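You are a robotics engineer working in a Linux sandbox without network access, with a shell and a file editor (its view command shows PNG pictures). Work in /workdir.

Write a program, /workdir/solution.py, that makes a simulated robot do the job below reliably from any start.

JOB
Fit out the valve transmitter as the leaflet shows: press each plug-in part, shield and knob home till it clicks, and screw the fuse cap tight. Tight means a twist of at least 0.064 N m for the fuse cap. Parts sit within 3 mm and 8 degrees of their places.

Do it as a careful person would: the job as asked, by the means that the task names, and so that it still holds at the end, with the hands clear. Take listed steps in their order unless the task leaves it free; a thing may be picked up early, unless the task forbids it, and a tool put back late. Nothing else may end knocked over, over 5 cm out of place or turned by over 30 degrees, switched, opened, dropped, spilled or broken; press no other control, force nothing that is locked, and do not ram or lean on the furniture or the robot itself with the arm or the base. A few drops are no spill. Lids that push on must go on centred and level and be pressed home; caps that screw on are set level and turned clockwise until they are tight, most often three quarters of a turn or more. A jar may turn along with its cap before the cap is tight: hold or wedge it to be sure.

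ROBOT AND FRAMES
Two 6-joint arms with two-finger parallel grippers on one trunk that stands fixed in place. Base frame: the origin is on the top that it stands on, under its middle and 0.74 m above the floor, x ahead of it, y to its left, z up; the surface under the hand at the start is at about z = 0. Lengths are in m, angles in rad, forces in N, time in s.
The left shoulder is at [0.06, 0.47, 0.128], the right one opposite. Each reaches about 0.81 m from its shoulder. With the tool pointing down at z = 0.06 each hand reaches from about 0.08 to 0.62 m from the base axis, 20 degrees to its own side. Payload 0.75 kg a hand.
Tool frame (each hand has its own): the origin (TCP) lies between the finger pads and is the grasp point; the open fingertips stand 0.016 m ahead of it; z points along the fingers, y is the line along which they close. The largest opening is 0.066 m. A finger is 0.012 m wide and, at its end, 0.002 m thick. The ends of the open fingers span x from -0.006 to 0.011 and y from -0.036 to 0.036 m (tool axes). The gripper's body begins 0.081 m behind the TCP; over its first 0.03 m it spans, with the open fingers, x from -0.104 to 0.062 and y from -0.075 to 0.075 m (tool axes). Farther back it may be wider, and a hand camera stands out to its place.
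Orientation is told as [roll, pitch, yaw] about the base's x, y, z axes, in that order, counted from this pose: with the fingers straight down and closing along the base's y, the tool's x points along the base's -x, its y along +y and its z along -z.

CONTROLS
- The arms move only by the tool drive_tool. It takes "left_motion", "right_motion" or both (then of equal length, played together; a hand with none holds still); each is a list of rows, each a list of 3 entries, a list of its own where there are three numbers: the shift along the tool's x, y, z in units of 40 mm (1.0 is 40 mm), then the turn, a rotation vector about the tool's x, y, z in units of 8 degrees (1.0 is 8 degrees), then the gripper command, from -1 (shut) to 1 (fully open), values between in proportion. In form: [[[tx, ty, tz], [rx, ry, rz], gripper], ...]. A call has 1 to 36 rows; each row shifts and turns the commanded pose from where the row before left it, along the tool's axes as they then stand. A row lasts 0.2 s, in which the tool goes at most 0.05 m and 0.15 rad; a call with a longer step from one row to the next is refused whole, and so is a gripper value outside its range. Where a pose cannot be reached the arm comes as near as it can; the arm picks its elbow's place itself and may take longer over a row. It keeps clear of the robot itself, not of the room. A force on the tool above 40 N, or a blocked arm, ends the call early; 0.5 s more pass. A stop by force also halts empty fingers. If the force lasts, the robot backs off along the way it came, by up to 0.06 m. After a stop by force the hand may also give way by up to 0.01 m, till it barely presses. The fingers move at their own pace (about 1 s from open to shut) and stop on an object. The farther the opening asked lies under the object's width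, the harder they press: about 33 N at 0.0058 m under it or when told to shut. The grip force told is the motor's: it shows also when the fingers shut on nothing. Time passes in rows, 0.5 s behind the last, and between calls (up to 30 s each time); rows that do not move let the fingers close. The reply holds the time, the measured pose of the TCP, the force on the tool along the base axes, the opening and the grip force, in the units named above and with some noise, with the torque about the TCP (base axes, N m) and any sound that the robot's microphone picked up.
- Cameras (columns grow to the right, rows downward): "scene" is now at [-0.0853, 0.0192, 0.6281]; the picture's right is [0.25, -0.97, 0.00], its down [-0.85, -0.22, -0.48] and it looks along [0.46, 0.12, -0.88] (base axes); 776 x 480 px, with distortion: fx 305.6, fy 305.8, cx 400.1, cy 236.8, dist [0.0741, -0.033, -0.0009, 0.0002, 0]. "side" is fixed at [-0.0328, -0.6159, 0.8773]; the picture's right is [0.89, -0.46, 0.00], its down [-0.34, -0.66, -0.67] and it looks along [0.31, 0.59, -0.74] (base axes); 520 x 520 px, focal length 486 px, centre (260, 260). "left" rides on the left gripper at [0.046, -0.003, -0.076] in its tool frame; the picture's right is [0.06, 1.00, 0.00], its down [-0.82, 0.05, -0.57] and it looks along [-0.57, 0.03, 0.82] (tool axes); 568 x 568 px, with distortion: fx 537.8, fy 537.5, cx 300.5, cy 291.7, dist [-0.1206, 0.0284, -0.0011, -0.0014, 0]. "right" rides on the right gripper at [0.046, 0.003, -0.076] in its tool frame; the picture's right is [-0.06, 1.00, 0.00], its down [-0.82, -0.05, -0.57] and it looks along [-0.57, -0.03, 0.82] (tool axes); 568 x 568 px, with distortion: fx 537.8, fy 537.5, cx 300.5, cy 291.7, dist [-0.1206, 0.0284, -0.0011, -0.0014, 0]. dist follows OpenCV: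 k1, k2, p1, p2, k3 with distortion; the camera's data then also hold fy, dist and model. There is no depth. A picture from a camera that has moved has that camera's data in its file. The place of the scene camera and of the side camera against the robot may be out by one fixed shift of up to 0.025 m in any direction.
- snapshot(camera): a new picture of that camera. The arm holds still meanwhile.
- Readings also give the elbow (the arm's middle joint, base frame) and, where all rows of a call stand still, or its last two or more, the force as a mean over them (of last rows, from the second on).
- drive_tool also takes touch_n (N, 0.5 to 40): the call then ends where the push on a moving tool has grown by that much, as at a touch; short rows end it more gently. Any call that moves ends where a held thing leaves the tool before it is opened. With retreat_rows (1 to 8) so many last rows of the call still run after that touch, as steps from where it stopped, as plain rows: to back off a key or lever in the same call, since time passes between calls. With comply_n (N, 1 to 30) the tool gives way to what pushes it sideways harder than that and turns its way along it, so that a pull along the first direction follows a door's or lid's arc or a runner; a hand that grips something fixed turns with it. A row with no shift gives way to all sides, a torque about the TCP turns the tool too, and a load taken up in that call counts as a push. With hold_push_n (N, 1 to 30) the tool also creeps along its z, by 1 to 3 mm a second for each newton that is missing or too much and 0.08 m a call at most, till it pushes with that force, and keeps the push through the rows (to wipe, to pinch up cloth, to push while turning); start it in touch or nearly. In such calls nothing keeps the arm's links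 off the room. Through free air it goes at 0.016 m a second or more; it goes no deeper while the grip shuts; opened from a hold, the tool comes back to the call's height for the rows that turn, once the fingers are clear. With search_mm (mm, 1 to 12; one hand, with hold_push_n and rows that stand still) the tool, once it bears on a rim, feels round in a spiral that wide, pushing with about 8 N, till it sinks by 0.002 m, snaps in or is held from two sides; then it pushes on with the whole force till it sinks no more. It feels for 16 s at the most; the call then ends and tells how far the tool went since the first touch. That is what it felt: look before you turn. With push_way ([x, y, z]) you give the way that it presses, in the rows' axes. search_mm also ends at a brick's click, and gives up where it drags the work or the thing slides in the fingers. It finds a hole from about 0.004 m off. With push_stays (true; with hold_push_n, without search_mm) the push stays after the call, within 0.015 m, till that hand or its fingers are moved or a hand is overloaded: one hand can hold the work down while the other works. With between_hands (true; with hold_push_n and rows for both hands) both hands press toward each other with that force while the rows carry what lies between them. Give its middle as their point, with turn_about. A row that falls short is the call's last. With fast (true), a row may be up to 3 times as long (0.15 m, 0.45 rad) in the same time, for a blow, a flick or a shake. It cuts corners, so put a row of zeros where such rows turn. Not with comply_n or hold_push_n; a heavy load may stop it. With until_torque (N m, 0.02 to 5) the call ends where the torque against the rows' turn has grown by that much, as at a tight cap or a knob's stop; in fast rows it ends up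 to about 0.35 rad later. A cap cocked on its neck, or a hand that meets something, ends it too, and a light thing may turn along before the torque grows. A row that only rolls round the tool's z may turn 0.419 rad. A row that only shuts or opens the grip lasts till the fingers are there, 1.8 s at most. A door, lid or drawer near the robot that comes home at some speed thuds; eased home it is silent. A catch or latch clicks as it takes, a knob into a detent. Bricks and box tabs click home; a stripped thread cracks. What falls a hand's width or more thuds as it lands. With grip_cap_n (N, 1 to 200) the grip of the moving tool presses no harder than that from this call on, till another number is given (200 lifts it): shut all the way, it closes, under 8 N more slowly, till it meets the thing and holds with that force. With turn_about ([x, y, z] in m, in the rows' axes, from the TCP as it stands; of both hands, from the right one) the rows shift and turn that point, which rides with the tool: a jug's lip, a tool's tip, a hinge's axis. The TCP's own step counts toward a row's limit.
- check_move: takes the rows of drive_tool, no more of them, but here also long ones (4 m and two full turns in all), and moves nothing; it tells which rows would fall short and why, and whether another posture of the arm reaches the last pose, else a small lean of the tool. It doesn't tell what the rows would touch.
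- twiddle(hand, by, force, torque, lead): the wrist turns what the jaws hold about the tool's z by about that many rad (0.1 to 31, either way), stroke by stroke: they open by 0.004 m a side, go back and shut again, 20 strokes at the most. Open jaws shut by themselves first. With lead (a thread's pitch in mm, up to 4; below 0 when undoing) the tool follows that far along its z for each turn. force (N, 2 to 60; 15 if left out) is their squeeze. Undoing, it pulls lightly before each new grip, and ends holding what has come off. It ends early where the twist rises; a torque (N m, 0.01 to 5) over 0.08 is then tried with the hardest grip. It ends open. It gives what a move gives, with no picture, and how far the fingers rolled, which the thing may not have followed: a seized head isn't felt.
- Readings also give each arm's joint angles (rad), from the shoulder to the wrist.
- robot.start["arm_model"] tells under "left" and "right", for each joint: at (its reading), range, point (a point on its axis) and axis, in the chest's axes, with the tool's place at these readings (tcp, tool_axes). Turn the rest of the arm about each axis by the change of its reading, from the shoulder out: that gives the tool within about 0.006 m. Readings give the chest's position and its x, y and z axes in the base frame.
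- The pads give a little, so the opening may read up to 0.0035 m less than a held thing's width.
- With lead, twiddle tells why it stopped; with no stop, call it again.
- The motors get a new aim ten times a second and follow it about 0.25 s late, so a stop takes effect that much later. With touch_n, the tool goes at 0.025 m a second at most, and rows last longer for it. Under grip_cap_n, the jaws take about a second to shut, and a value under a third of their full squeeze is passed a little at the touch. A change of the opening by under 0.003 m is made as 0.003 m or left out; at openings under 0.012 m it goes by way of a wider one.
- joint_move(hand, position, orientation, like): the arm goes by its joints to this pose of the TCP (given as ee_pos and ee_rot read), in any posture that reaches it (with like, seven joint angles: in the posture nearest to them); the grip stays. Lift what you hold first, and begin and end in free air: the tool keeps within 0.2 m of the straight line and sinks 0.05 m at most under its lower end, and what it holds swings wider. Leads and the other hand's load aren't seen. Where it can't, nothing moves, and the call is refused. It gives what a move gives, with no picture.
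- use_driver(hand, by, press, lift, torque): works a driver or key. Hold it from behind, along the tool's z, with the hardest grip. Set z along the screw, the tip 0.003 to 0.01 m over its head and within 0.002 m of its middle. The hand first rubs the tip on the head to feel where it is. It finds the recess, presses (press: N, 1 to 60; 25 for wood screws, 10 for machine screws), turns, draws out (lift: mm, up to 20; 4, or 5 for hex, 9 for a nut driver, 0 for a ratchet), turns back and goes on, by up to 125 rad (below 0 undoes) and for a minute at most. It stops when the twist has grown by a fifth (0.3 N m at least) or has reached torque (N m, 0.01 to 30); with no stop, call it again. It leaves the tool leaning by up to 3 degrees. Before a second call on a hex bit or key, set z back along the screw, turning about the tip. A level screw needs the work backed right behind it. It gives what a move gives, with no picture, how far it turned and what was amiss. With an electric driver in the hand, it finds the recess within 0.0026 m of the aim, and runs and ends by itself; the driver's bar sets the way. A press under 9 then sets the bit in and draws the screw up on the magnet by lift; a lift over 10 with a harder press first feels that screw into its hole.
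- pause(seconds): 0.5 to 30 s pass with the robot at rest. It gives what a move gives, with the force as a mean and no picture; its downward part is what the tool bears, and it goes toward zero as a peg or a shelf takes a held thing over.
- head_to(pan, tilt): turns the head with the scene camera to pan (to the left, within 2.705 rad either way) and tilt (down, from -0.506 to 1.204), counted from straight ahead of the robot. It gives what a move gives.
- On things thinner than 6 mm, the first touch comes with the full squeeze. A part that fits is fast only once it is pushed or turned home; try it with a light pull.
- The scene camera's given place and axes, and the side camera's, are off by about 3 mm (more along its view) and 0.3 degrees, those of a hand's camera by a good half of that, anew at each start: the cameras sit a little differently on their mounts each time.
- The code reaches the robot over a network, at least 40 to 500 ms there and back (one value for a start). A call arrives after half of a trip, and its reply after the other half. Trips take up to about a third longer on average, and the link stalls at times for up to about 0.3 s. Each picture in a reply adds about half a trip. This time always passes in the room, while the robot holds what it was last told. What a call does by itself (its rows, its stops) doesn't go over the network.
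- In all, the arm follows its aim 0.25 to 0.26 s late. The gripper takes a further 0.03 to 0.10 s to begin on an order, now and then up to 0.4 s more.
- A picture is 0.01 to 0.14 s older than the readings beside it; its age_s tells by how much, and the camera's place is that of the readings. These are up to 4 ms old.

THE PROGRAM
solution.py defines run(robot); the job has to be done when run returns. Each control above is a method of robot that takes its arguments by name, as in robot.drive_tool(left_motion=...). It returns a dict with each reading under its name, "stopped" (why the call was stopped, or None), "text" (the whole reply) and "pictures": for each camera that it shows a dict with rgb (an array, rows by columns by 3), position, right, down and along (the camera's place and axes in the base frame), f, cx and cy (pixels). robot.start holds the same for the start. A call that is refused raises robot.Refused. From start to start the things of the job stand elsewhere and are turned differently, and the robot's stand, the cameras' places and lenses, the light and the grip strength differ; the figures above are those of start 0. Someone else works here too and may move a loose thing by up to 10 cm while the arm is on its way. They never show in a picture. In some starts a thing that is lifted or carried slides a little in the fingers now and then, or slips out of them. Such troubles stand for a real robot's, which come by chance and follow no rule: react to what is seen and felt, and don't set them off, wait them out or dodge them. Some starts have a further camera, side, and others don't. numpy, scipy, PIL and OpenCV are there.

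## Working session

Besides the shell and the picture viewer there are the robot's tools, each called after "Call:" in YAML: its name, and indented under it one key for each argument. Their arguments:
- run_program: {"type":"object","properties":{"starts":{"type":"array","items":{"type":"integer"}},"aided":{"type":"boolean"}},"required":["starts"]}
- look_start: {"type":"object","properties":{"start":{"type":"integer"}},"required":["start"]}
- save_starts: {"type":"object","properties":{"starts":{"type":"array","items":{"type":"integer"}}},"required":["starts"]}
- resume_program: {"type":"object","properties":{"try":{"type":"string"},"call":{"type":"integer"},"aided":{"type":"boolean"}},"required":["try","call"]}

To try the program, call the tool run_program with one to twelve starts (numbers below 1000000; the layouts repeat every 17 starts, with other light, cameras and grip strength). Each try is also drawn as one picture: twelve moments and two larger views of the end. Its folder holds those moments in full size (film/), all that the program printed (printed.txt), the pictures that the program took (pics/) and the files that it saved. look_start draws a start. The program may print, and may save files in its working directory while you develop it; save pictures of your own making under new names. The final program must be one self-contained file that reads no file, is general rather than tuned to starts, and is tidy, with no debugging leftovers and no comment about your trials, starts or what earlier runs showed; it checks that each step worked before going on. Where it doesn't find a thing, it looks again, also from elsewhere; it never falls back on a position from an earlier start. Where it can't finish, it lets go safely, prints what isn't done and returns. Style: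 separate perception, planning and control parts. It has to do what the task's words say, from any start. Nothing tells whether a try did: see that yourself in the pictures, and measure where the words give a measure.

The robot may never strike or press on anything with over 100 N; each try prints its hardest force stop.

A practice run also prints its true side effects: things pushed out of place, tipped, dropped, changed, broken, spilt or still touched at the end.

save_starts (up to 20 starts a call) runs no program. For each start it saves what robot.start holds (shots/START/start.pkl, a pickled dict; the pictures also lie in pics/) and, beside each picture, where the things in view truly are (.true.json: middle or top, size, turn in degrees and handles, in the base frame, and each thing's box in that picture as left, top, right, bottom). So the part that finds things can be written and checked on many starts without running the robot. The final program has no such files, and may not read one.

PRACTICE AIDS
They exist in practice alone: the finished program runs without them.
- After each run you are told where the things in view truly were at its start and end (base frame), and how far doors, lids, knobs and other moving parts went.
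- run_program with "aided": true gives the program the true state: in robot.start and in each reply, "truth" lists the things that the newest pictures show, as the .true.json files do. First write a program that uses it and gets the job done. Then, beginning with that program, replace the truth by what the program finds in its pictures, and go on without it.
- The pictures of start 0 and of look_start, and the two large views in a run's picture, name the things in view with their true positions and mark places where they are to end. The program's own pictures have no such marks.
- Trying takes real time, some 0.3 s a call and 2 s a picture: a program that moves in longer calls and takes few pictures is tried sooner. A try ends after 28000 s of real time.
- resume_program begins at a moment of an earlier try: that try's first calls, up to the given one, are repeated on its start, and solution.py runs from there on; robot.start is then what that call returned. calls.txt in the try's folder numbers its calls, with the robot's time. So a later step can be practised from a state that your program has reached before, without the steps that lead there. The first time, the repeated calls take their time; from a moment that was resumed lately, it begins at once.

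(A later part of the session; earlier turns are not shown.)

```bash
cd /workdir && cat src/d_chassis.py src/e_parts.py
```

```text
# ======================================================================
# The transmitter, in mm: x to the back, y to the left, z up from its top
# ======================================================================

DECK_HEIGHT = 0.051
CHAMFER = 1.45
BODY = (-94.8, -149.9, -44.3), (94.8, 149.9, 0)
FOOTPRINT = (-94.8, -149.9, -50), BODY[1]
TRANSFORMER = (29.7, 63, -2), (74.8, 136.6, 60)
TRANSFORMER_BELLS = (18.3, 72.8, 10), (86.3, 126.8, 50)
# x, y, outer radius, inner radius, height
COIL_SOCKET = (56, -114, 18.85, 15.35, 17)
OUTPUT_SOCKETS = [(56, y, 20.55, 16.7, 19) for y in (-48, 18)]
SMALL_SOCKETS = [(-6, y, 13.5, 10.85, 16) for y in (18, -40, -98)]
FUSE_HOLDER = (-12, 124, 8.9, 5.5, 21.9)
SHAFTS = [(-64, y, 3, 0, 15) for y in (-50, -112)]
ROUND_SOCKETS = [COIL_SOCKET, *OUTPUT_SOCKETS, *SMALL_SOCKETS, FUSE_HOLDER]
# x, y, inner half sizes along x and y, wall, height
RELAY_SOCKET = (-12, 72, 14.35, 14.35, 3.05, 12.8)
CRYSTAL_SOCKETS = {colour: (-62, y, 4.85, 9.85, 3.1, 10) for colour, y in (("red", 118), ("yellow", 68), ("blue", 18))}
SQUARE_SOCKETS = [RELAY_SOCKET, *CRYSTAL_SOCKETS.values()]


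def chassis_outline():
    outline = Outline()
    outline.block(*BODY, 3, 8)
    outline.block(*TRANSFORMER, 4.7, 5.5)
    outline.box(*TRANSFORMER_BELLS)
    for x, y, outer, inner, height in ROUND_SOCKETS:
        for z, radius in ((height, outer), (height - CHAMFER, inner), (0, outer), (0, inner)):
            outline.circle(x, y, z, radius, int(1.7 * outer))
        outline.flank(x, y, (outer, 0), (outer, height), 3)
        outline.tube(x, y, 0, height - CHAMFER, inner, outer)
        outline.tube(x, y, 0, height, inner + CHAMFER, outer)
    for x, y, half_x, half_y, wall, height in SQUARE_SOCKETS:
        for z, grown in ((height, wall), (height - CHAMFER, 0), (0, wall), (0, 0)):
            outline.rectangle(x, y, z, half_x + grown, half_y + grown)
        left, right, back, front = y + half_y + wall, y - half_y - wall, x + half_x + wall, x - half_x - wall
        for thickness, top in ((wall, height - CHAMFER), (wall - CHAMFER, height)):
            outline.box((front, right, 0), (front + thickness, left, top))
            outline.box((back - thickness, right, 0), (back, left, top))
            outline.box((front, right, 0), (back, right + thickness, top))
            outline.box((front, left - thickness, 0), (back, left, top))
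    for x, y, radius, _, height in SHAFTS:
        outline.circle(x, y, height, radius, 8)
        outline.flank(x, y, (radius, 3), (radius, height), 3)
        outline.tube(x, y, 0, height, 0, radius)
    return outline


CHASSIS_OUTLINE = chassis_outline()

# What stands round the transmitter, in the same frame: corners of boxes.
RACKS = [((-72, 180, -50), (72, 330, -28.5)), ((-87, -360, -50), (17, -180, -33))]
# The racks' holes for each kind of part: x, y, height of the rim.
RACK_FLOOR = -44.5
RACK_HOLES = {"coil": [(-36, 293, -28.5)], "output valve": [(36, 219, -28.5), (36, 293, -28.5)],
              "relay": [(-36, 219, -28.5)], "small valve": [(-5, y, -33) for y in (-215, -270, -325)],
              "fuse": [(-65, -342, -33)]}
RACK_HOLES |= {colour + " crystal": [(-65, y, -33) for y in (-204, -252, -300)] for colour in CRYSTAL_SOCKETS}
WALLS = [((-700, 610, -50), (700, 900, 900)), ((395, -900, -50), (700, 900, 900))]
TABLE = (-390, -600), (380, 600)
# The leaflet's frame lies at the middle of its lower edge, x up the sheet.
LEAFLET_SIZE = 300, 420
LEAFLET_LEAN = 60 * DEG


def box_solid(frame, corners):
    return Solid.box(frame, *np.transpose(corners) * MM)


def chassis_solids(chassis):
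    boxes = [FOOTPRINT, TRANSFORMER, TRANSFORMER_BELLS, *RACKS, *WALLS]
    boxes += [((x - half_x - wall, y - half_y - wall, 0), (x + half_x + wall, y + half_y + wall, height))
              for x, y, half_x, half_y, wall, height in SQUARE_SOCKETS]
    posts = [Solid.post(chassis @ shift(x * MM, y * MM), outer * MM, 0, height * MM)
             for x, y, outer, _, height in ROUND_SOCKETS + SHAFTS]
    return [box_solid(chassis, corners) for corners in boxes] + posts


def leaflet_solid(leaflet, margin=4):
    length, width = LEAFLET_SIZE
    return box_solid(leaflet, ((-10, -width / 2 - margin, -170), (length + margin, width / 2 + margin, margin)))


def screen_outline(boxes):
    outline = Outline()
    for corners in boxes:
        outline.box(*corners)
    return outline


def leaflet_outline():
    length, width = LEAFLET_SIZE
    outline = screen_outline([((1, 1 - width / 2, -170), (length - 1, width / 2 - 1, -1))])
    outline.rectangle(length / 2, 0, 0, length / 2, width / 2, 6)
    return outline


LEAFLET_OUTLINE = leaflet_outline()
BULK_OUTLINE = screen_outline([FOOTPRINT, TRANSFORMER, TRANSFORMER_BELLS, *RACKS])


# ======================================================================
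# The parts, in mm: the origin at the middle of the foot, z up the part
# ======================================================================

def turned_outline(profile, circles, cores):
    """A round part from its profile of (radius, height) pairs, its circular edges and its opaque lengths."""
    outline = Outline()
    for lower, upper in zip(profile, profile[1:]):
        if upper[1] - lower[1] > 1.8:
            outline.flank(0, 0, lower, upper, int(np.hypot(*np.subtract(upper, lower)) / 2.2) + 1)
    for radius, height in circles:
        outline.circle(0, 0, height, radius, int(2.4 * radius) + 4)
    for radius, bottom, top in cores:
        outline.tube(0, 0, bottom, top, 0, radius)
    return outline


def valve_outline(profile, circles, cores, plate):
    radius, bottom, top = plate
    outline = turned_outline(profile, circles, cores + [plate])
    outline.flank(0, 0, (radius, bottom + 2), (radius, top - 2), int((top - bottom) / 4))
    return outline


def can_outline(half_x, half_y, height, seam=None):
    outline = Outline()
    outline.block((-half_x, -half_y, 0), (half_x, half_y, height), 1.5, 1.8)
    if seam:
        outline.rectangle(0, 0, seam, half_x, half_y, 3)
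    return outline


def marks_on(body, pins=(), pin_length=0, ring=None):
    """Details that show at one end of a part only: pins at (x, y) places, or a ring (radius, height)."""
    outline = Outline()
    outline.tubes, outline.boxes = body.tubes, body.boxes
    for x, y in pins:
        outline.line((x, y, -0.8), (x, y, -pin_length), 4)
    if ring:
        outline.circle(0, 0, ring[1], ring[0], 20)
    return outline


def pin_ring(radius):
    return [(radius * np.cos(angle), radius * np.sin(angle)) for angle in np.arange(16) * np.pi / 8]


@dataclass
class Kind:
    """What a kind of part looks like and where it can be held."""
    name: str
    half: tuple         # half its size along x and y
    height: float
    pins: float
    is_round: bool
    lies: bool          # how it is usually found
    outline: Outline
    colours: list       # (from height, to height, colour)
    marks: Outline = None

    @property
    def bulk(self):
        return self.height * self.half[X] * self.half[Y]


# Colours as the logarithm of red to green, blue to green and brightness, against the table's; then the leeway of each.
ORANGE = (0.51, -0.41, -0.43), (0.14, 0.17, 0.4)
BROWN = (0.19, 0.02, -0.9), (0.1, 0.1, 0.35)
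GLASS = (-0.09, 0.17, -0.42), (0.05, 0.06, 0.25)
SILVER = (-0.07, 0.18, 0.1), (0.05, 0.06, 0.7)
BLACK = (-0.06, 0.15, -1.0), (0.08, 0.09, 0.4)
GREEN = (-0.74, -0.32, -0.5), (0.35, 0.2, 0.35)
STEEL = (-0.06, 0.17, 0.1), (0.06, 0.08, 0.7)
MAROON = (0.76, 0.14, -0.42), (0.3, 0.1, 0.45)
CREAM = (-0.02, 0.02, 0.41), (0.05, 0.07, 0.35)
CRYSTAL_COLOURS = {"red": ((0.87, 0.12, -0.43), (0.35, 0.1, 0.45)), "yellow": ((0.1, -0.95, 0), (0.08, 0.45, 0.45)),
                   "blue": ((-0.41, 0.8, -0.3), (0.25, 0.3, 0.45))}


def describe_kinds():
    coil = turned_outline([(15, 1.6), (15, 21), (15.7, 21), (15.7, 55), (15, 55), (15, 58.4)],
                          [(13.4, 0), (15, 1.6), (15, 58.4), (13.4, 60)], [(13.4, 0, 60), (15, 1.6, 58.4)])
    output = valve_outline([(16.4, 1.5), (16.4, 21.2), (15.7, 21.2), (18, 27.5), (18, 74), (12.9, 82.8), (6.3, 85.2),
                            (4.4, 85.2), (4.4, 95)], [(14.9, 0), (16.4, 1.5), (16.4, 21.2), (3.9, 95.2), (15.5, 31.6),
                                                      (15.5, 68.7)],
                           [(14.9, 0, 2), (16.4, 1.5, 21.2), (3.9, 85, 95.2)], (11.1, 31.6, 68.7))
    small = valve_outline([(10.5, 1.2), (10.5, 37.5), (5.4, 44.4), (2.1, 47.7)], [(9.3, 0), (9.1, 8.2), (9.1, 33.3)],
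                          [(9.3, 0, 3)], (6.7, 8.2, 33.3))
    shield = turned_outline([(15.5, 0), (15.5, 59.5)], [(15.5, 0), (15.5, 59.5)], [(15.5, 0, 59.5)])
    cooler = turned_outline([(12.9, 1), (12.9, 18)], [(12.9, 18), (12.9, 1), (8, 18)], [(12.9, 0, 18)])
    fuse = turned_outline([(5, 1), (5, 37)], [(4.3, 38), (5, 28.4), (5, 9.6), (5, 1)], [(5, 1, 37), (4.3, 0, 38)])
    cap = turned_outline([(12.3, 0), (12.3, 20), (13.1, 20), (13.1, 31)], [(12.3, 0), (13.1, 31)],
                         [(12.3, 0, 20), (13.1, 20, 31)])
    knob = turned_outline([(15.8, 0), (15.8, 2.3), (11.8, 2.3), (11.8, 21)], [(15.8, 0), (15.8, 2.3), (11.8, 21)],
                          [(15.8, 0, 2.3), (11.8, 0, 21)])
    relay, crystal = can_outline(14, 14, 37, 7), can_outline(4.5, 9.5, 24)
    crystal_pins = marks_on(crystal, [(0, side * y) for side in (-1, 1) for y in (5.5, 6.7)], 4)
    kinds = [
        Kind("coil", (15.8, 15.8), 60, 7, True, True, coil, [(4, 56, ORANGE)], marks_on(coil, pin_ring(9), 7)),
        Kind("output valve", (18, 18), 95.2, 9, True, True, output, [(4, 18, BROWN), (35, 65, GLASS)]),
        Kind("cooler", (12.9, 12.9), 18, 0, True, False, cooler, [(16, 18, SILVER)]),
        Kind("small valve", (10.5, 10.5), 47.7, 6.5, True, True, small, [(12, 30, GLASS)],
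             marks_on(small, pin_ring(6), 6.5)),
        Kind("shield", (15.5, 15.5), 59.5, 0, True, True, shield, [(5, 55, BLACK)], marks_on(shield, ring=(5.6, 59.5))),
        Kind("relay", (14, 14), 37, 7, False, True, relay, [(1.5, 5.5, BLACK), (10, 34, GREEN)]),
        Kind("fuse", (5, 5), 38, 0, True, False, fuse, [(30, 37, STEEL)]),
        Kind("fuse cap", (13.1, 13.1), 31, 0, True, False, cap, [(20, 31, MAROON)]),
        Kind("knob", (15.8, 15.8), 21, 0, True, False, knob, [(18, 21, CREAM)])]
    kinds += [Kind(name + " crystal", (4.5, 9.5), 24, 4, False, True, crystal, [(4, 20, colour)], crystal_pins)
              for name, colour in CRYSTAL_COLOURS.items()]
    return {kind.name: kind for kind in kinds}


KINDS = describe_kinds()
PART_COUNTS = {name: 1 for name in KINDS} | {"output valve": 2, "cooler": 2, "small valve": 3, "shield": 3, "knob": 2}


def resting_pose(kind, posture):
    """A part's pose on a table, with the middle of its footprint at the origin."""
    if posture == "standing":
        return np.eye(4)
    if posture == "upside down":
        return shift(z=kind.height * MM) @ spin(X, np.pi)
    if posture == "lying":
        return shift(-kind.height / 2 * MM, 0, kind.half[X] * MM) @ spin(Y, np.pi / 2)
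    return shift(-kind.height / 2 * MM, 0, kind.half[Y] * MM) @ spin(Y, np.pi / 2) @ spin(Z, np.pi / 2)


def postures_of(kind):
    """The ways in which a part can rest on the table, the usual one first."""
    postures = ["lying", "standing"] if kind.lies else ["standing", "lying"]
    if not kind.name.endswith("valve") and kind.name != "fuse":
        postures.append("upside down")
    return postures + ["on edge"] * (kind.half[X] != kind.half[Y])


def end_for_end(kind):
    """Swaps the foot and the top of a part in its own frame."""
    return shift(z=kind.height * MM) @ spin(X, np.pi)


# Round parts that are thinner in places: radius, from height, to height.
STEPPED = {"output valve": [(18, -9, 84), (4.5, 84, 95.2)], "knob": [(11.8, 0, 21), (15.8, 0, 2.3)]}


def part_solids(kind, pose):
    if not kind.is_round:
        return [Solid.box(pose, *[(-half * MM, half * MM) for half in kind.half], (-kind.pins * MM, kind.height * MM))]
    posts = STEPPED.get(kind.name, [(kind.half[X], -kind.pins, kind.height)])
    return [Solid.post(pose, *np.array(post) * MM) for post in posts]


def part_balls(kind, pose):
    """Balls that cover a part."""
    radius = (kind.half[X] if kind.is_round else np.hypot(*kind.half) * 0.9) * MM
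    ends = np.array([(0, 0, -kind.pins * MM + 0.6 * radius), (0, 0, kind.height * MM - 0.6 * radius)])
    return ball_row(*move_points(pose, ends), int(kind.height * MM / radius) + 2, radius)


@dataclass(eq=False)
class Part:
    kind: Kind
    pose: np.ndarray
    posture: str
    score: float = 0.0
    sure: bool = True       # whether its foot is known from its top

    @property
    def middle(self):
        return (self.pose @ (0, 0, self.kind.height / 2 * MM, 1))[:3]

    def solids(self):
        return part_solids(self.kind, self.pose)

    def overlaps(self, other):
        """Whether the two could not both be there."""
        small, big = sorted((self, other), key=lambda part: part.kind.bulk)
        spine = move_points(small.pose, np.linspace(0.1, 0.8, 7)[:, None] * (0, 0, small.kind.height * MM))
        return big.solids()[0].distance(spine).min() - min(small.kind.half) * MM < -0.004


# Where the fingers may hold each kind: from height, to height, and the widths there along y and along x.
HOLDS = {"coil": (3, 58, (31, 31)), "output valve": (28, 73, (36, 36)), "cooler": (2, 18, (25.8, 25.8)),
         "small valve": (3, 37, (21, 21)), "shield": (2, 59, (31, 31)), "relay": (2, 36, (28, 28)),
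         "fuse": (2, 37, (10, 10)), "fuse cap": (3, 31, (25.5, 25.5)), "knob": (5, 21, (23.5, 23.5))}
HOLDS |= {name + " crystal": (1, 23, (19, 9)) for name in CRYSTAL_COLOURS}


@dataclass(eq=False)
class Seat:
    """Where a part is to stand, in mm on the chassis: its foot, and the foot's height at the rim it has to pass."""
    kind: str
    x: float
    y: float
    z: float
    rim: float
    clear: float = 0        # the height of whatever the part has to be lowered over first
    clicks: bool = True

    @property
    def depth(self):
        return (self.rim - self.z) * MM

    @property
    def lift(self):
        """How far above the seat the part is free to move sideways."""
        return (max(self.rim + KINDS[self.kind].pins, self.clear) - self.z) * MM

    def pose(self, chassis):
        return chassis @ shift(self.x * MM, self.y * MM, self.z * MM)


def leaflet_steps():
    """The seats in the order in which the leaflet fills them."""
    def inside(kind, socket, clicks=True):
        return Seat(kind, *socket[:2], KINDS[kind].pins - 1, socket[-1], clicks=clicks)

    seats = [inside("coil", COIL_SOCKET)] + [inside("output valve", socket) for socket in OUTPUT_SOCKETS]
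    seats += [Seat("cooler", *socket[:2], 93.5, 103.3, clicks=False) for socket in OUTPUT_SOCKETS]
    seats += [inside("small valve", socket) for socket in SMALL_SOCKETS]
    seats += [Seat("shield", *socket[:2], -1, socket[-1], 54) for socket in SMALL_SOCKETS]
    seats += [inside("relay", RELAY_SOCKET), inside("fuse", FUSE_HOLDER, False)]
    seats += [Seat("fuse cap", *FUSE_HOLDER[:2], 18.8, FUSE_HOLDER[-1], 38, False)]
    seats += [inside(colour + " crystal", socket) for colour, socket in CRYSTAL_SOCKETS.items()]
    return seats + [Seat("knob", *shaft[:2], 4.6, shaft[-1]) for shaft in SHAFTS]
```

```bash
cd /workdir && cat src/i_detect.py; cat dev/build.py; ls dev; ls dev/resume.txt
```

```text
# ======================================================================
# Perception: measuring a part
# ======================================================================

VIEW_SLACK = np.array([0.0004] * 3 + [0.002] * 3)


def pose_prior(kind, pose, frame, spread):
    """What is known of a part's pose, in its own frame, if it may be off by a spread in another frame."""
    carry = adjoint(inverse(frame) @ pose)
    return carry.T @ np.diag(np.asarray(spread, float) ** -2) @ carry + np.diag([0] * 5 + [1e8 * kind.is_round])


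def resting_prior(part, reach=0.004, turn=0.1):
    return pose_prior(part.kind, part.pose, shift(*part.middle), (reach, reach, 0.0008, 0.008, 0.008, turn))


def fit_views(pictures, outline, guess, prior, widths, screens=(), slack=VIEW_SLACK):
    """Fits one pose to several pictures, each of which may be a little off; gives it and how each picture sees it."""
    own_prior = np.diag(slack ** -2)
    pose, errors = guess, np.zeros((len(pictures), 6))

    def as_seen():
        return [p.pose @ from_vector(error) @ inverse(p.pose) @ pose for p, error in zip(pictures, errors)]

    for width in widths:
        views = []
        for index, (picture, seen) in enumerate(zip(pictures, as_seen())):
            match = EdgeMatch(picture, outline, seen, width * picture.sharpness(seen), screens)
            if match.count >= 8:
                views.append((index, match, adjoint(inverse(seen) @ picture.pose)))
        drift, change, steps = to_vector(inverse(guess) @ pose), np.zeros(6), np.zeros_like(errors)
        for _ in range(3):
            matrix, vector, solvers = prior.copy(), -prior @ drift, []
            for index, match, carry in views:
                information, pull, _ = match.equations(change + carry @ steps[index])
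                own = np.linalg.inv(carry.T @ information @ carry + own_prior)
                own_pull, link = carry.T @ pull - own_prior @ errors[index], information @ carry
                matrix += information - link @ own @ link.T
                vector += pull - link @ own @ own_pull
                solvers.append((index, own, own_pull, link))
            change = np.linalg.solve(matrix, vector)
            for index, own, own_pull, link in solvers:
                steps[index] = own @ (own_pull - link.T @ change)
        pose, errors = pose @ from_vector(change), errors + steps
    return pose, as_seen()


def edge_evidence(picture, outline, pose, screens=()):
    """For each edge point in sight, how clearly the picture has an edge there that runs the right way, from 0 to 1."""
    _, pixels, tangents = edge_samples(picture, outline, pose, screens)
    if not len(pixels):
        return np.zeros(0)
    normals = np.c_[-tangents[:, 1], tangents[:, 0]]
    grid = np.stack(np.meshgrid(np.arange(-2, 3), (-1.5, 0, 1.5)), -1).reshape(-1, 2)
    patches = sample_image(picture.tones, pixels[:, None] + grid[:, :1] * normals[:, None] + grid[:, 1:] * tangents[:, None])
    patches = patches.reshape(-1, 3, 5, 3)
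    across = np.linalg.norm((patches[:, :, 2:] - patches[:, :, :-2]).mean(1), axis=2).max(1) / 2
    along = np.linalg.norm((patches[:, 2, 1:4] - patches[:, 0, 1:4]).mean(1), axis=1) / 3
    edge = np.maximum(across - 2 * along - 0.4, 0)
    return edge / (edge + 2.5)


def colour_features(rgb):
    red, green, blue = np.moveaxis(np.log(rgb.astype(np.float32) + 4), -1, 0)
    return np.stack([red - green, blue - green, (red + green + blue) / 3], -1)


def colour_match(features, colour):
    return np.exp(-0.25 * (((features - np.float32(colour[0])) / np.float32(colour[1])) ** 2).sum(-1))


def seen_colours(picture, kind, pose, screens):
    """The colour, against the table's, of each coloured stretch of a part; nan where it is out of sight."""
    eye = (inverse(pose) @ picture.pose[:, 3])[:3]
    colours = np.full((len(kind.colours), 3), np.nan)
    for row, (bottom, top, _) in zip(colours, kind.colours):
        grid = np.meshgrid(*[np.linspace(-0.45, 0.45, 3) * half for half in kind.half], np.linspace(bottom, top, 4))
        points = np.stack(grid, -1).reshape(-1, 3) * MM
        if abs(pose[Z, Z]) < 0.7:
            points[:, :2] += 0.6 * unit(eye[:2]) * kind.half * MM
        world = move_points(pose, points)
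        pixels = picture.project(world)
        shows = picture.shows(pixels) & ~screened(world, picture.pose[:3, 3], screens)
        if shows.mean() > 0.6:
            row[:] = np.median(colour_features(sample_image(picture.rgb, pixels[None, shows])[0]), 0) - picture.table
    return colours


def best_pictures(pictures, point, screens, count):
    """The pictures that show a point best."""
    showing = [p for p in pictures if p.shows(p.project(point), 25) and (inverse(p.pose) @ np.r_[point, 1])[Z] > 0.03
               and not screened(point[None], p.pose[:3, 3], screens)[0]]
    return sorted(showing, key=lambda p: np.linalg.norm(p.pose[:3, 3] - point))[:count]


def likeness(kind, pictures, poses, screens):
    """How well a part's edges and colours match the pictures, each with its own pose of the part; from 0 to 1."""
    edges = [edge_evidence(p, kind.outline, pose, screens) for p, pose in zip(pictures, poses)]
    colours = [seen_colours(p, kind, pose, screens) for p, pose in zip(pictures, poses)]
    matches = []
    for index, (_, _, colour) in enumerate(kind.colours):
        found = [row[index] for row in colours if not np.isnan(row[index, 0])]
        matches.append(colour_match(np.median(found, 0), colour) if found else 0.4)
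    return float(np.concatenate(edges + [np.zeros(30)]).mean() * np.mean(matches) ** 0.5)


def appraise(part, pictures, screens, widths=(2.5, 1.6, 1)):
    """Refines the pose of a part on the table, and scores how well it matches."""
    pictures = best_pictures(pictures, part.middle, screens, 5)
    part.pose, seen = fit_views(pictures, part.kind.outline, part.pose, resting_prior(part), widths, screens)
    part.score = likeness(part.kind, pictures, seen, screens)
    return part


def slid_guesses(picture, outline, pose, plane, screens, reach=0.012, count=3):
    """The likeliest poses of a thing that may have slid in the x-y plane of a frame, and turned in it."""
    maps = edge_maps(picture, 3)
    steps = np.arange(-reach, reach + 1e-6, 0.001)
    slides = np.stack(np.meshgrid(steps, steps), -1).reshape(-1, 2) @ plane[:3, :2].T
    guesses = []
    for turn in np.arange(-32, 33, 4) * DEG:
        guess = plane @ spin(Z, turn) @ inverse(plane) @ pose
        points, _, tangents = edge_samples(picture, outline, guess, screens)
        pixels = picture.project(move_points(guess, points) + slides[:, None])
        cells = (np.clip(pixels, 0, picture.size - 3) / 3).astype(int)
        found = np.where(picture.shows(pixels), maps[direction_bins(tangents), cells[..., 1], cells[..., 0]], 0.15)
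        scores = found.sum(1) / (len(points) + 20)
        guesses.append((scores.max(), shift(*slides[scores.argmax()]) @ guess))
    return [guess for _, guess in sorted(guesses, key=lambda pair: -pair[0])[:count]]


def track(picture, kind, pose, plane, screens, spread, slack=VIEW_SLACK):
    """Measures a part near where it is expected, unless it has clearly slid; gives its pose and edge evidence."""
    results = []
    for index, guess in enumerate([pose] + slid_guesses(picture, kind.outline, pose, plane, screens)):
        prior = pose_prior(kind, guess, plane, spread)
        widths = (2, 1.4, 1) if index else (4, 3, 2, 1.4, 1)
        seen = fit_views([picture], kind.outline, guess, prior, widths, screens, slack)[1][0]
        evidence = np.r_[edge_evidence(picture, kind.outline, seen, screens), np.zeros(15)].mean()
        results.append((evidence - 0.06 * bool(index), seen, evidence))
    trace("   track", np.array([r[2] for r in results]) * 100, [to_vector(inverse(plane) @ r[1] @ inverse(pose) @ plane)[[0, 1, 5]] * (1e3, 1e3, 57) for r in results])
    return max(results, key=lambda result: result[0])[1:]


# ======================================================================
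# Perception: finding parts on the table
# ======================================================================

CELL = 0.0015
LEAST_SCORE = 0.25
LEVELS = np.array([0, 5, 10, 15, 20, 30, 38]) * MM


class TopView:
    """Edges and colours of many pictures, laid together on level planes over a patch of the table."""

    def __init__(self, pictures, low, high, screens, is_open):
        self.low = np.array(low)
        self.x, self.y = np.meshgrid(*[np.arange(a, b, CELL) for a, b in zip(low, high)])
        self.is_open = is_open(np.stack([self.x, self.y, np.full_like(self.x, 0.005)], -1))
        edges = np.zeros((len(LEVELS), 8) + self.x.shape, np.float32)
        colours = np.zeros((len(LEVELS),) + self.x.shape + (3,), np.float32)
        weights = np.full((len(LEVELS),) + self.x.shape, 1e-3, np.float32)
        for picture in pictures:
            for level, height in enumerate(LEVELS):
                window, pixels, weight = self.coverage(picture, height, screens)
                if window is not None:
                    edges[level][(slice(None),) + window] += weight * oriented_edges(sample_image(picture.tones, pixels))
                    features = colour_features(sample_image(picture.rgb, pixels)) - picture.table
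                    colours[level][window] += weight[..., None] * features
                    weights[level][window] += weight
        self.edges = edges / (weights[:, None] + 0.25)
        self.colours = colours / weights[..., None]

    def coverage(self, picture, height, screens):
        """The cells that a picture shows at a height: their window, their pixels and how well they are seen."""
        coarse = np.stack(np.broadcast_arrays(self.x[::4, ::4], self.y[::4, ::4], height), -1)
        eye = picture.pose[:3, 3]
        steep = unit(eye - coarse)[..., Z]
        shows = picture.shows(picture.project(coarse)) & (steep > 0.6) & ((coarse - eye) @ picture.pose[:3, Z] > 0.03)
        shows[shows] = ~screened(coarse[shows], eye, screens)
        if not shows.any():
            return None, None, None
        rows, columns = np.nonzero(shows)
        window = np.s_[4 * rows.min():4 * rows.max() + 1, 4 * columns.min():4 * columns.max() + 1]
        pixels = picture.project(np.stack(np.broadcast_arrays(self.x[window], self.y[window], height), -1))
        weight = np.kron(shows * steep ** 4, np.ones((4, 4)))[window] * picture.shows(pixels)
        return window, pixels, cv2.erode(weight.astype(np.float32), np.ones((3, 3)))

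    def summed(self, maps, offsets):
        """For each cell, the mean of what the maps hold at the offsets from it."""
        total = np.zeros(self.x.shape, np.float32)
        rows, columns = total.shape
        for image, (dx, dy) in zip(maps, np.round(offsets / CELL).astype(int)):
            total[max(-dy, 0):rows - max(dy, 0), max(-dx, 0):columns - max(dx, 0)] += \
                image[max(dy, 0):rows + min(dy, 0), max(dx, 0):columns + min(dx, 0)]
        return total / len(offsets)

    def scores(self, kind, pose, tints):
        """How much each cell looks like the middle of a part in this pose."""
        points, directions = kind.outline.seen_from((inverse(pose) @ (0, 0, 5, 1))[:3])
        points, directions = move_points(pose, points), directions @ pose[:3, :3].T
        kept = np.flatnonzero(np.abs(directions[:, Z]) < 0.8)
        kept = kept[::max(len(kept) // 45, 1)]
        levels, ways = np.abs(points[kept, Z:] - LEVELS).argmin(1), direction_bins(directions[kept, :2])
        edge = self.summed([self.edges[level, way] for level, way in zip(levels, ways)], points[kept, :2])
        spots = [(tint, (pose @ (0, 0, z * MM, 1))[:2]) for tint, (bottom, top, _) in zip(tints, kind.colours)
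                 for z in np.linspace(bottom, top, 3)]
        tint = self.summed([image for image, _ in spots], np.array([offset for _, offset in spots]))
        return edge * np.sqrt(tint + 0.05)

    def candidates(self, kind, posture, count):
        """The likeliest places of a kind of part in a posture."""
        rest = resting_pose(kind, posture)
        upright = abs(rest[Z, Z]) > 0.7
        level = np.abs((kind.height if upright else 2 * rest[Z, 3] / MM - 2) * MM - LEVELS).argmin()
        tints = [cv2.blur(colour_match(self.colours[level], colour), (3, 3)) for _, _, colour in kind.colours]
        turns = [0.0] if upright and kind.is_round else np.arange(0, 360, 6 if kind.height > 55 else 10) * DEG
        best, best_turn = np.zeros(self.x.shape, np.float32), np.zeros(self.x.shape)
        for turn in turns:
            scores = self.scores(kind, spin(Z, turn) @ rest, tints) * self.is_open
            best_turn[scores > best] = turn
            best = np.maximum(best, scores)
        found = []
        for _ in range(count):
            cell = np.unravel_index(best.argmax(), best.shape)
            pose = shift(self.x[cell], self.y[cell]) @ spin(Z, best_turn[cell]) @ rest
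            found.append(Part(kind, pose, posture, float(best[cell])))
            best[np.hypot(self.x - self.x[cell], self.y - self.y[cell]) < 0.012] = 0
        return found

    def leave_out(self, part):
        points = np.stack([self.x, self.y, np.full_like(self.x, part.middle[Z])], -1)
        self.is_open &= part.solids()[0].distance(points) > 0.003


def marks_evidence(pictures, kind, pose, screens):
    """The summed evidence for a part's one-ended details, and the number of points that it rests on."""
    prior = pose_prior(kind, pose, pose, [0.001] * 3 + [0.01] * 3)
    seen = fit_views(pictures, kind.outline, pose, prior, (1.2, 0.8), screens)[1]
    evidence = np.concatenate([edge_evidence(p, kind.marks, view, screens) for p, view in zip(pictures, seen)])
    return evidence.sum(), len(evidence)


def right_way_round(part, pictures, screens):
    """Of a lying part and the same part turned end for end, the one that matches better."""
    turned = part.pose @ shift(z=part.kind.height * MM) @ spin(int(np.abs(part.pose[Z, :2]).argmax()), np.pi)
    both = [appraise(Part(part.kind, pose, part.posture), pictures, screens) for pose in (part.pose, turned)]
    merits = np.array([candidate.score for candidate in both])
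    near = best_pictures(pictures, part.middle, screens, 5)
    if part.kind.marks is not None and near:
        for index, candidate in enumerate(both):
            total, count = marks_evidence(near, part.kind, candidate.pose, screens)
            merits[index] += (total + 0.1 * 10) / (count + 10)
    trace("   way round", part.kind.name, merits * 100, [c.score for c in both])
    best = both[merits.argmax()]
    best.sure = np.ptp(merits) > 0.12 and part.kind.name != "shield"
    return best


def find_parts(view, pictures, screens, lacking, known, any_posture):
    """Looks for so many parts of each kind, the biggest first, apart from the known ones."""
    found = []
    for part in known:
        view.leave_out(part)
    for kind in sorted((KINDS[name] for name in lacking), key=lambda k: -k.bulk):
        postures = postures_of(kind) if any_posture else postures_of(kind)[:1]
        candidates = [appraise(candidate, pictures, screens) for posture in postures
                      for candidate in view.candidates(kind, posture, lacking[kind.name] + (6 if kind.bulk < 1500 else 2))]
        chosen = []
        for part in sorted(candidates, key=lambda candidate: -candidate.score):
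            clashes = any(part.overlaps(other) for other in known + found + chosen)
            if part.score > LEAST_SCORE and not clashes and len(chosen) < lacking[kind.name]:
                chosen.append(part if abs(part.pose[Z, Z]) > 0.7 else right_way_round(part, pictures, screens))
                view.leave_out(part)
        found += chosen
    return found
import glob,sys,ast
TRACE='''

import time as _time
_OUT=[]
def trace(*a):
    if not _OUT:_OUT.append(open("out.txt","a"))
    with np.printoptions(precision=1,suppress=True,linewidth=250):print(*[round(float(x),3) if isinstance(x,(float,np.floating)) else x for x in a],file=_OUT[0],flush=True)
'''
def source():
    return ''.join(open(f).read() for f in sorted(glob.glob('/workdir/src/[a-z]_*.py')))
def strip(s):
    lines=s.split('\n');drop=set()
    for n in ast.walk(ast.parse(s)):
        if isinstance(n,ast.Expr) and isinstance(n.value,ast.Call) and getattr(n.value.func,'id','')=='trace':drop|=set(range(n.lineno-1,n.end_lineno))
    return '\n'.join(l for i,l in enumerate(lines) if i not in drop)
if __name__=='__main__':
    s=source()
    open('/workdir/dev/lib.py','w').write(s+'\n\nVERBOSE=[]\ndef trace(*a):\n    if VERBOSE:\n        with np.printoptions(precision=1,suppress=True,linewidth=250):print(*[round(float(x),3) if isinstance(x,(float,np.floating)) else x for x in a])\n')
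    if len(sys.argv)>1:
        open('/workdir/solution.py','w').write(strip(s) if sys.argv[1]=='final' else s+TRACE+'\n\n'+open(sys.argv[1]).read())
__pycache__
ba.py
build.py
cal1.py
chas.py
data.py
edge.py
job.py
kin.py
lib.py
mont.py
rec.py
state.py
t1.py
t10.py
t11.py
t12.py
t13.py
t14.py
t15.py
t16.py
t17.py
t18.py
t19.py
t2.py
t20.py
t21.py
t22.py
t23.py
t24.py
t25.py
t26.py
t27.py
t28.py
t3.py
t4.py
t5.py
t6.py
t7.py
t8.py
t9.py
truth.py
v.py
x1.py
x10.py
x2.py
x3.py
x4.py
x5.py
x6.py
x7.py
x8.py
x9.pyls: cannot access 'dev/resume.txt': No such file or directory
```

```bash
cd /workdir && python dev/build.py dev/job.py && wc solution.py
```

```text
  2748  15800 136427 solution.py
```

Call:
run_program:
  starts: [7,1]

```text
start 7: the program ran to its end; ended at 1956 s after 977 calls; force stops 0; side effects: none; picture: runs/023_start7/film.png
truly, at the start (base frame, m): anode cooler middle [0.193, 0.178, 0.009], turned -111.0 degrees; anode cooler middle [0.593, 0.36, 0.009], turned -121.0 degrees; cartridge fuse middle [0.262, -0.468, 0.019], turned 165.0 degrees; output valve middle [0.488, 0.125, 0.018], turned -31.0 degrees; output valve middle [0.179, 0.001, 0.018], turned 17.0 degrees; tank coil middle [0.131, 0.261, 0.015], turned -173.0 degrees; antenna relay middle [0.516, 0.403, 0.014], turned 135.0 degrees; small valve middle [0.494, -0.251, 0.01], turned -154.0 degrees; valve shield middle [0.425, -0.234, 0.016], turned -110.0 degrees; small valve middle [0.53, -0.342, 0.01], turned 113.0 degrees; valve shield middle [0.147, -0.296, 0.016], turned 89.0 degrees; small valve middle [0.345, -0.432, 0.01], turned 2.0 degrees; valve shield middle [0.492, -0.108, 0.016], turned 57.0 degrees; red crystal middle [0.384, -0.357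, 0.005], turned -50.0 degrees; yellow crystal middle [0.143, -0.193, 0.005], turned -105.0 degrees; blue crystal middle [0.465, -0.451, 0.005], turned 93.0 degrees
truly, at the end (base frame, m): anode cooler middle [0.404, -0.058, 0.153], turned -50.0 degrees; anode cooler middle [0.368, 0.055, 0.063], turned -170.0 degrees; cartridge fuse middle [0.262, -0.468, 0.019], turned 165.0 degrees; output valve middle [0.404, 0.008, 0.102], turned 41.0 degrees; output valve middle [0.404, -0.058, 0.102], turned -124.0 degrees; tank coil middle [0.404, -0.124, 0.084], turned 90.0 degrees; antenna relay middle [0.516, 0.403, 0.014], turned 135.0 degrees; small valve middle [0.342, -0.05, 0.077], turned -146.0 degrees; valve shield middle [0.425, -0.234, 0.016], turned -110.0 degrees; small valve middle [0.342, 0.008, 0.077], turned -138.0 degrees; valve shield middle [0.147, -0.296, 0.016], turned 89.0 degrees; small valve middle [0.381, 0.027, 0.06], turned 137.0 degrees; valve shield middle [0.492, -0.108, 0.016], turned 57.0 degrees; red crystal middle [0.384, -0.357, 0.005], turned -50.0 degrees; yellow crystal middle [0.143, -0.193, 0.005], turned -105.0 degrees; blue crystal middle [0.465, -0.451, 0.005], turned 93.0 degrees
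Stopped: no small valve is to be found.
Not done: small valve, shield, shield, shield, relay, fuse, fuse cap, red crystal, yellow crystal, blue crystal, knob, knob

start 1: the program ran to its end; ended at 2241 s after 1089 calls; force stops 8, the hardest at 41 N; side effects: none; picture: runs/023_start1/film.png
truly, at the start (base frame, m): anode cooler middle [0.155, 0.091, 0.009], turned -124.0 degrees; anode cooler middle [0.297, 0.44, 0.009], turned -73.0 degrees; cartridge fuse middle [0.255, -0.497, 0.019], turned -92.0 degrees; output valve middle [0.492, 0.13, 0.018], turned 34.0 degrees; output valve middle [0.482, 0.279, 0.018], turned 102.0 degrees; tank coil middle [0.202, 0.315, 0.015], turned 167.0 degrees; antenna relay middle [0.49, 0.058, 0.014], turned -40.0 degrees; small valve middle [0.474, -0.471, 0.01], turned 149.0 degrees; valve shield middle [0.496, -0.022, 0.016], turned -171.0 degrees; small valve middle [0.418, -0.315, 0.01], turned 175.0 degrees; valve shield middle [0.152, -0.092, 0.016], turned 117.0 degrees; small valve middle [0.176, -0.195, 0.01], turned 161.0 degrees; valve shield middle [0.507, -0.292, 0.016], turned 82.0 degrees; red crystal middle [0.297, -0.502, 0.005], turned 8.0 degrees; yellow crystal middle [0.189, -0.468, 0.005], turned 82.0 degrees; blue crystal middle [0.167, -0.315, 0.005], turned -92.0 degrees
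truly, at the end (base frame, m): anode cooler middle [0.404, 0.008, 0.153], turned -49.0 degrees; anode cooler middle [0.404, -0.058, 0.153], turned 3.0 degrees; cartridge fuse middle [0.255, -0.497, 0.019], turned -92.0 degrees; output valve middle [0.404, 0.008, 0.102], turned 68.0 degrees; output valve middle [0.404, -0.058, 0.102], turned 123.0 degrees; tank coil middle [0.404, -0.124, 0.084], turned 105.0 degrees; antenna relay middle [0.49, 0.058, 0.014], turned -40.0 degrees; small valve middle [0.323, -0.025, 0.06], turned 164.0 degrees; valve shield middle [0.496, -0.022, 0.016], turned -171.0 degrees; small valve middle [0.342, 0.008, 0.077], turned -123.0 degrees; valve shield middle [0.152, -0.092, 0.016], turned 117.0 degrees; small valve middle [0.342, -0.05, 0.077], turned -131.0 degrees; valve shield middle [0.507, -0.292, 0.016], turned 82.0 degrees; red crystal middle [0.297, -0.502, 0.005], turned 8.0 degrees; yellow crystal middle [0.189, -0.468, 0.005], turned 82.0 degrees; blue crystal middle [0.167, -0.315, 0.005], turned -92.0 degrees
Stopped: no small valve is to be found.
Not done: small valve, shield, shield, shield, relay, fuse, fuse cap, red crystal, yellow crystal, blue crystal, knob, knob
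```

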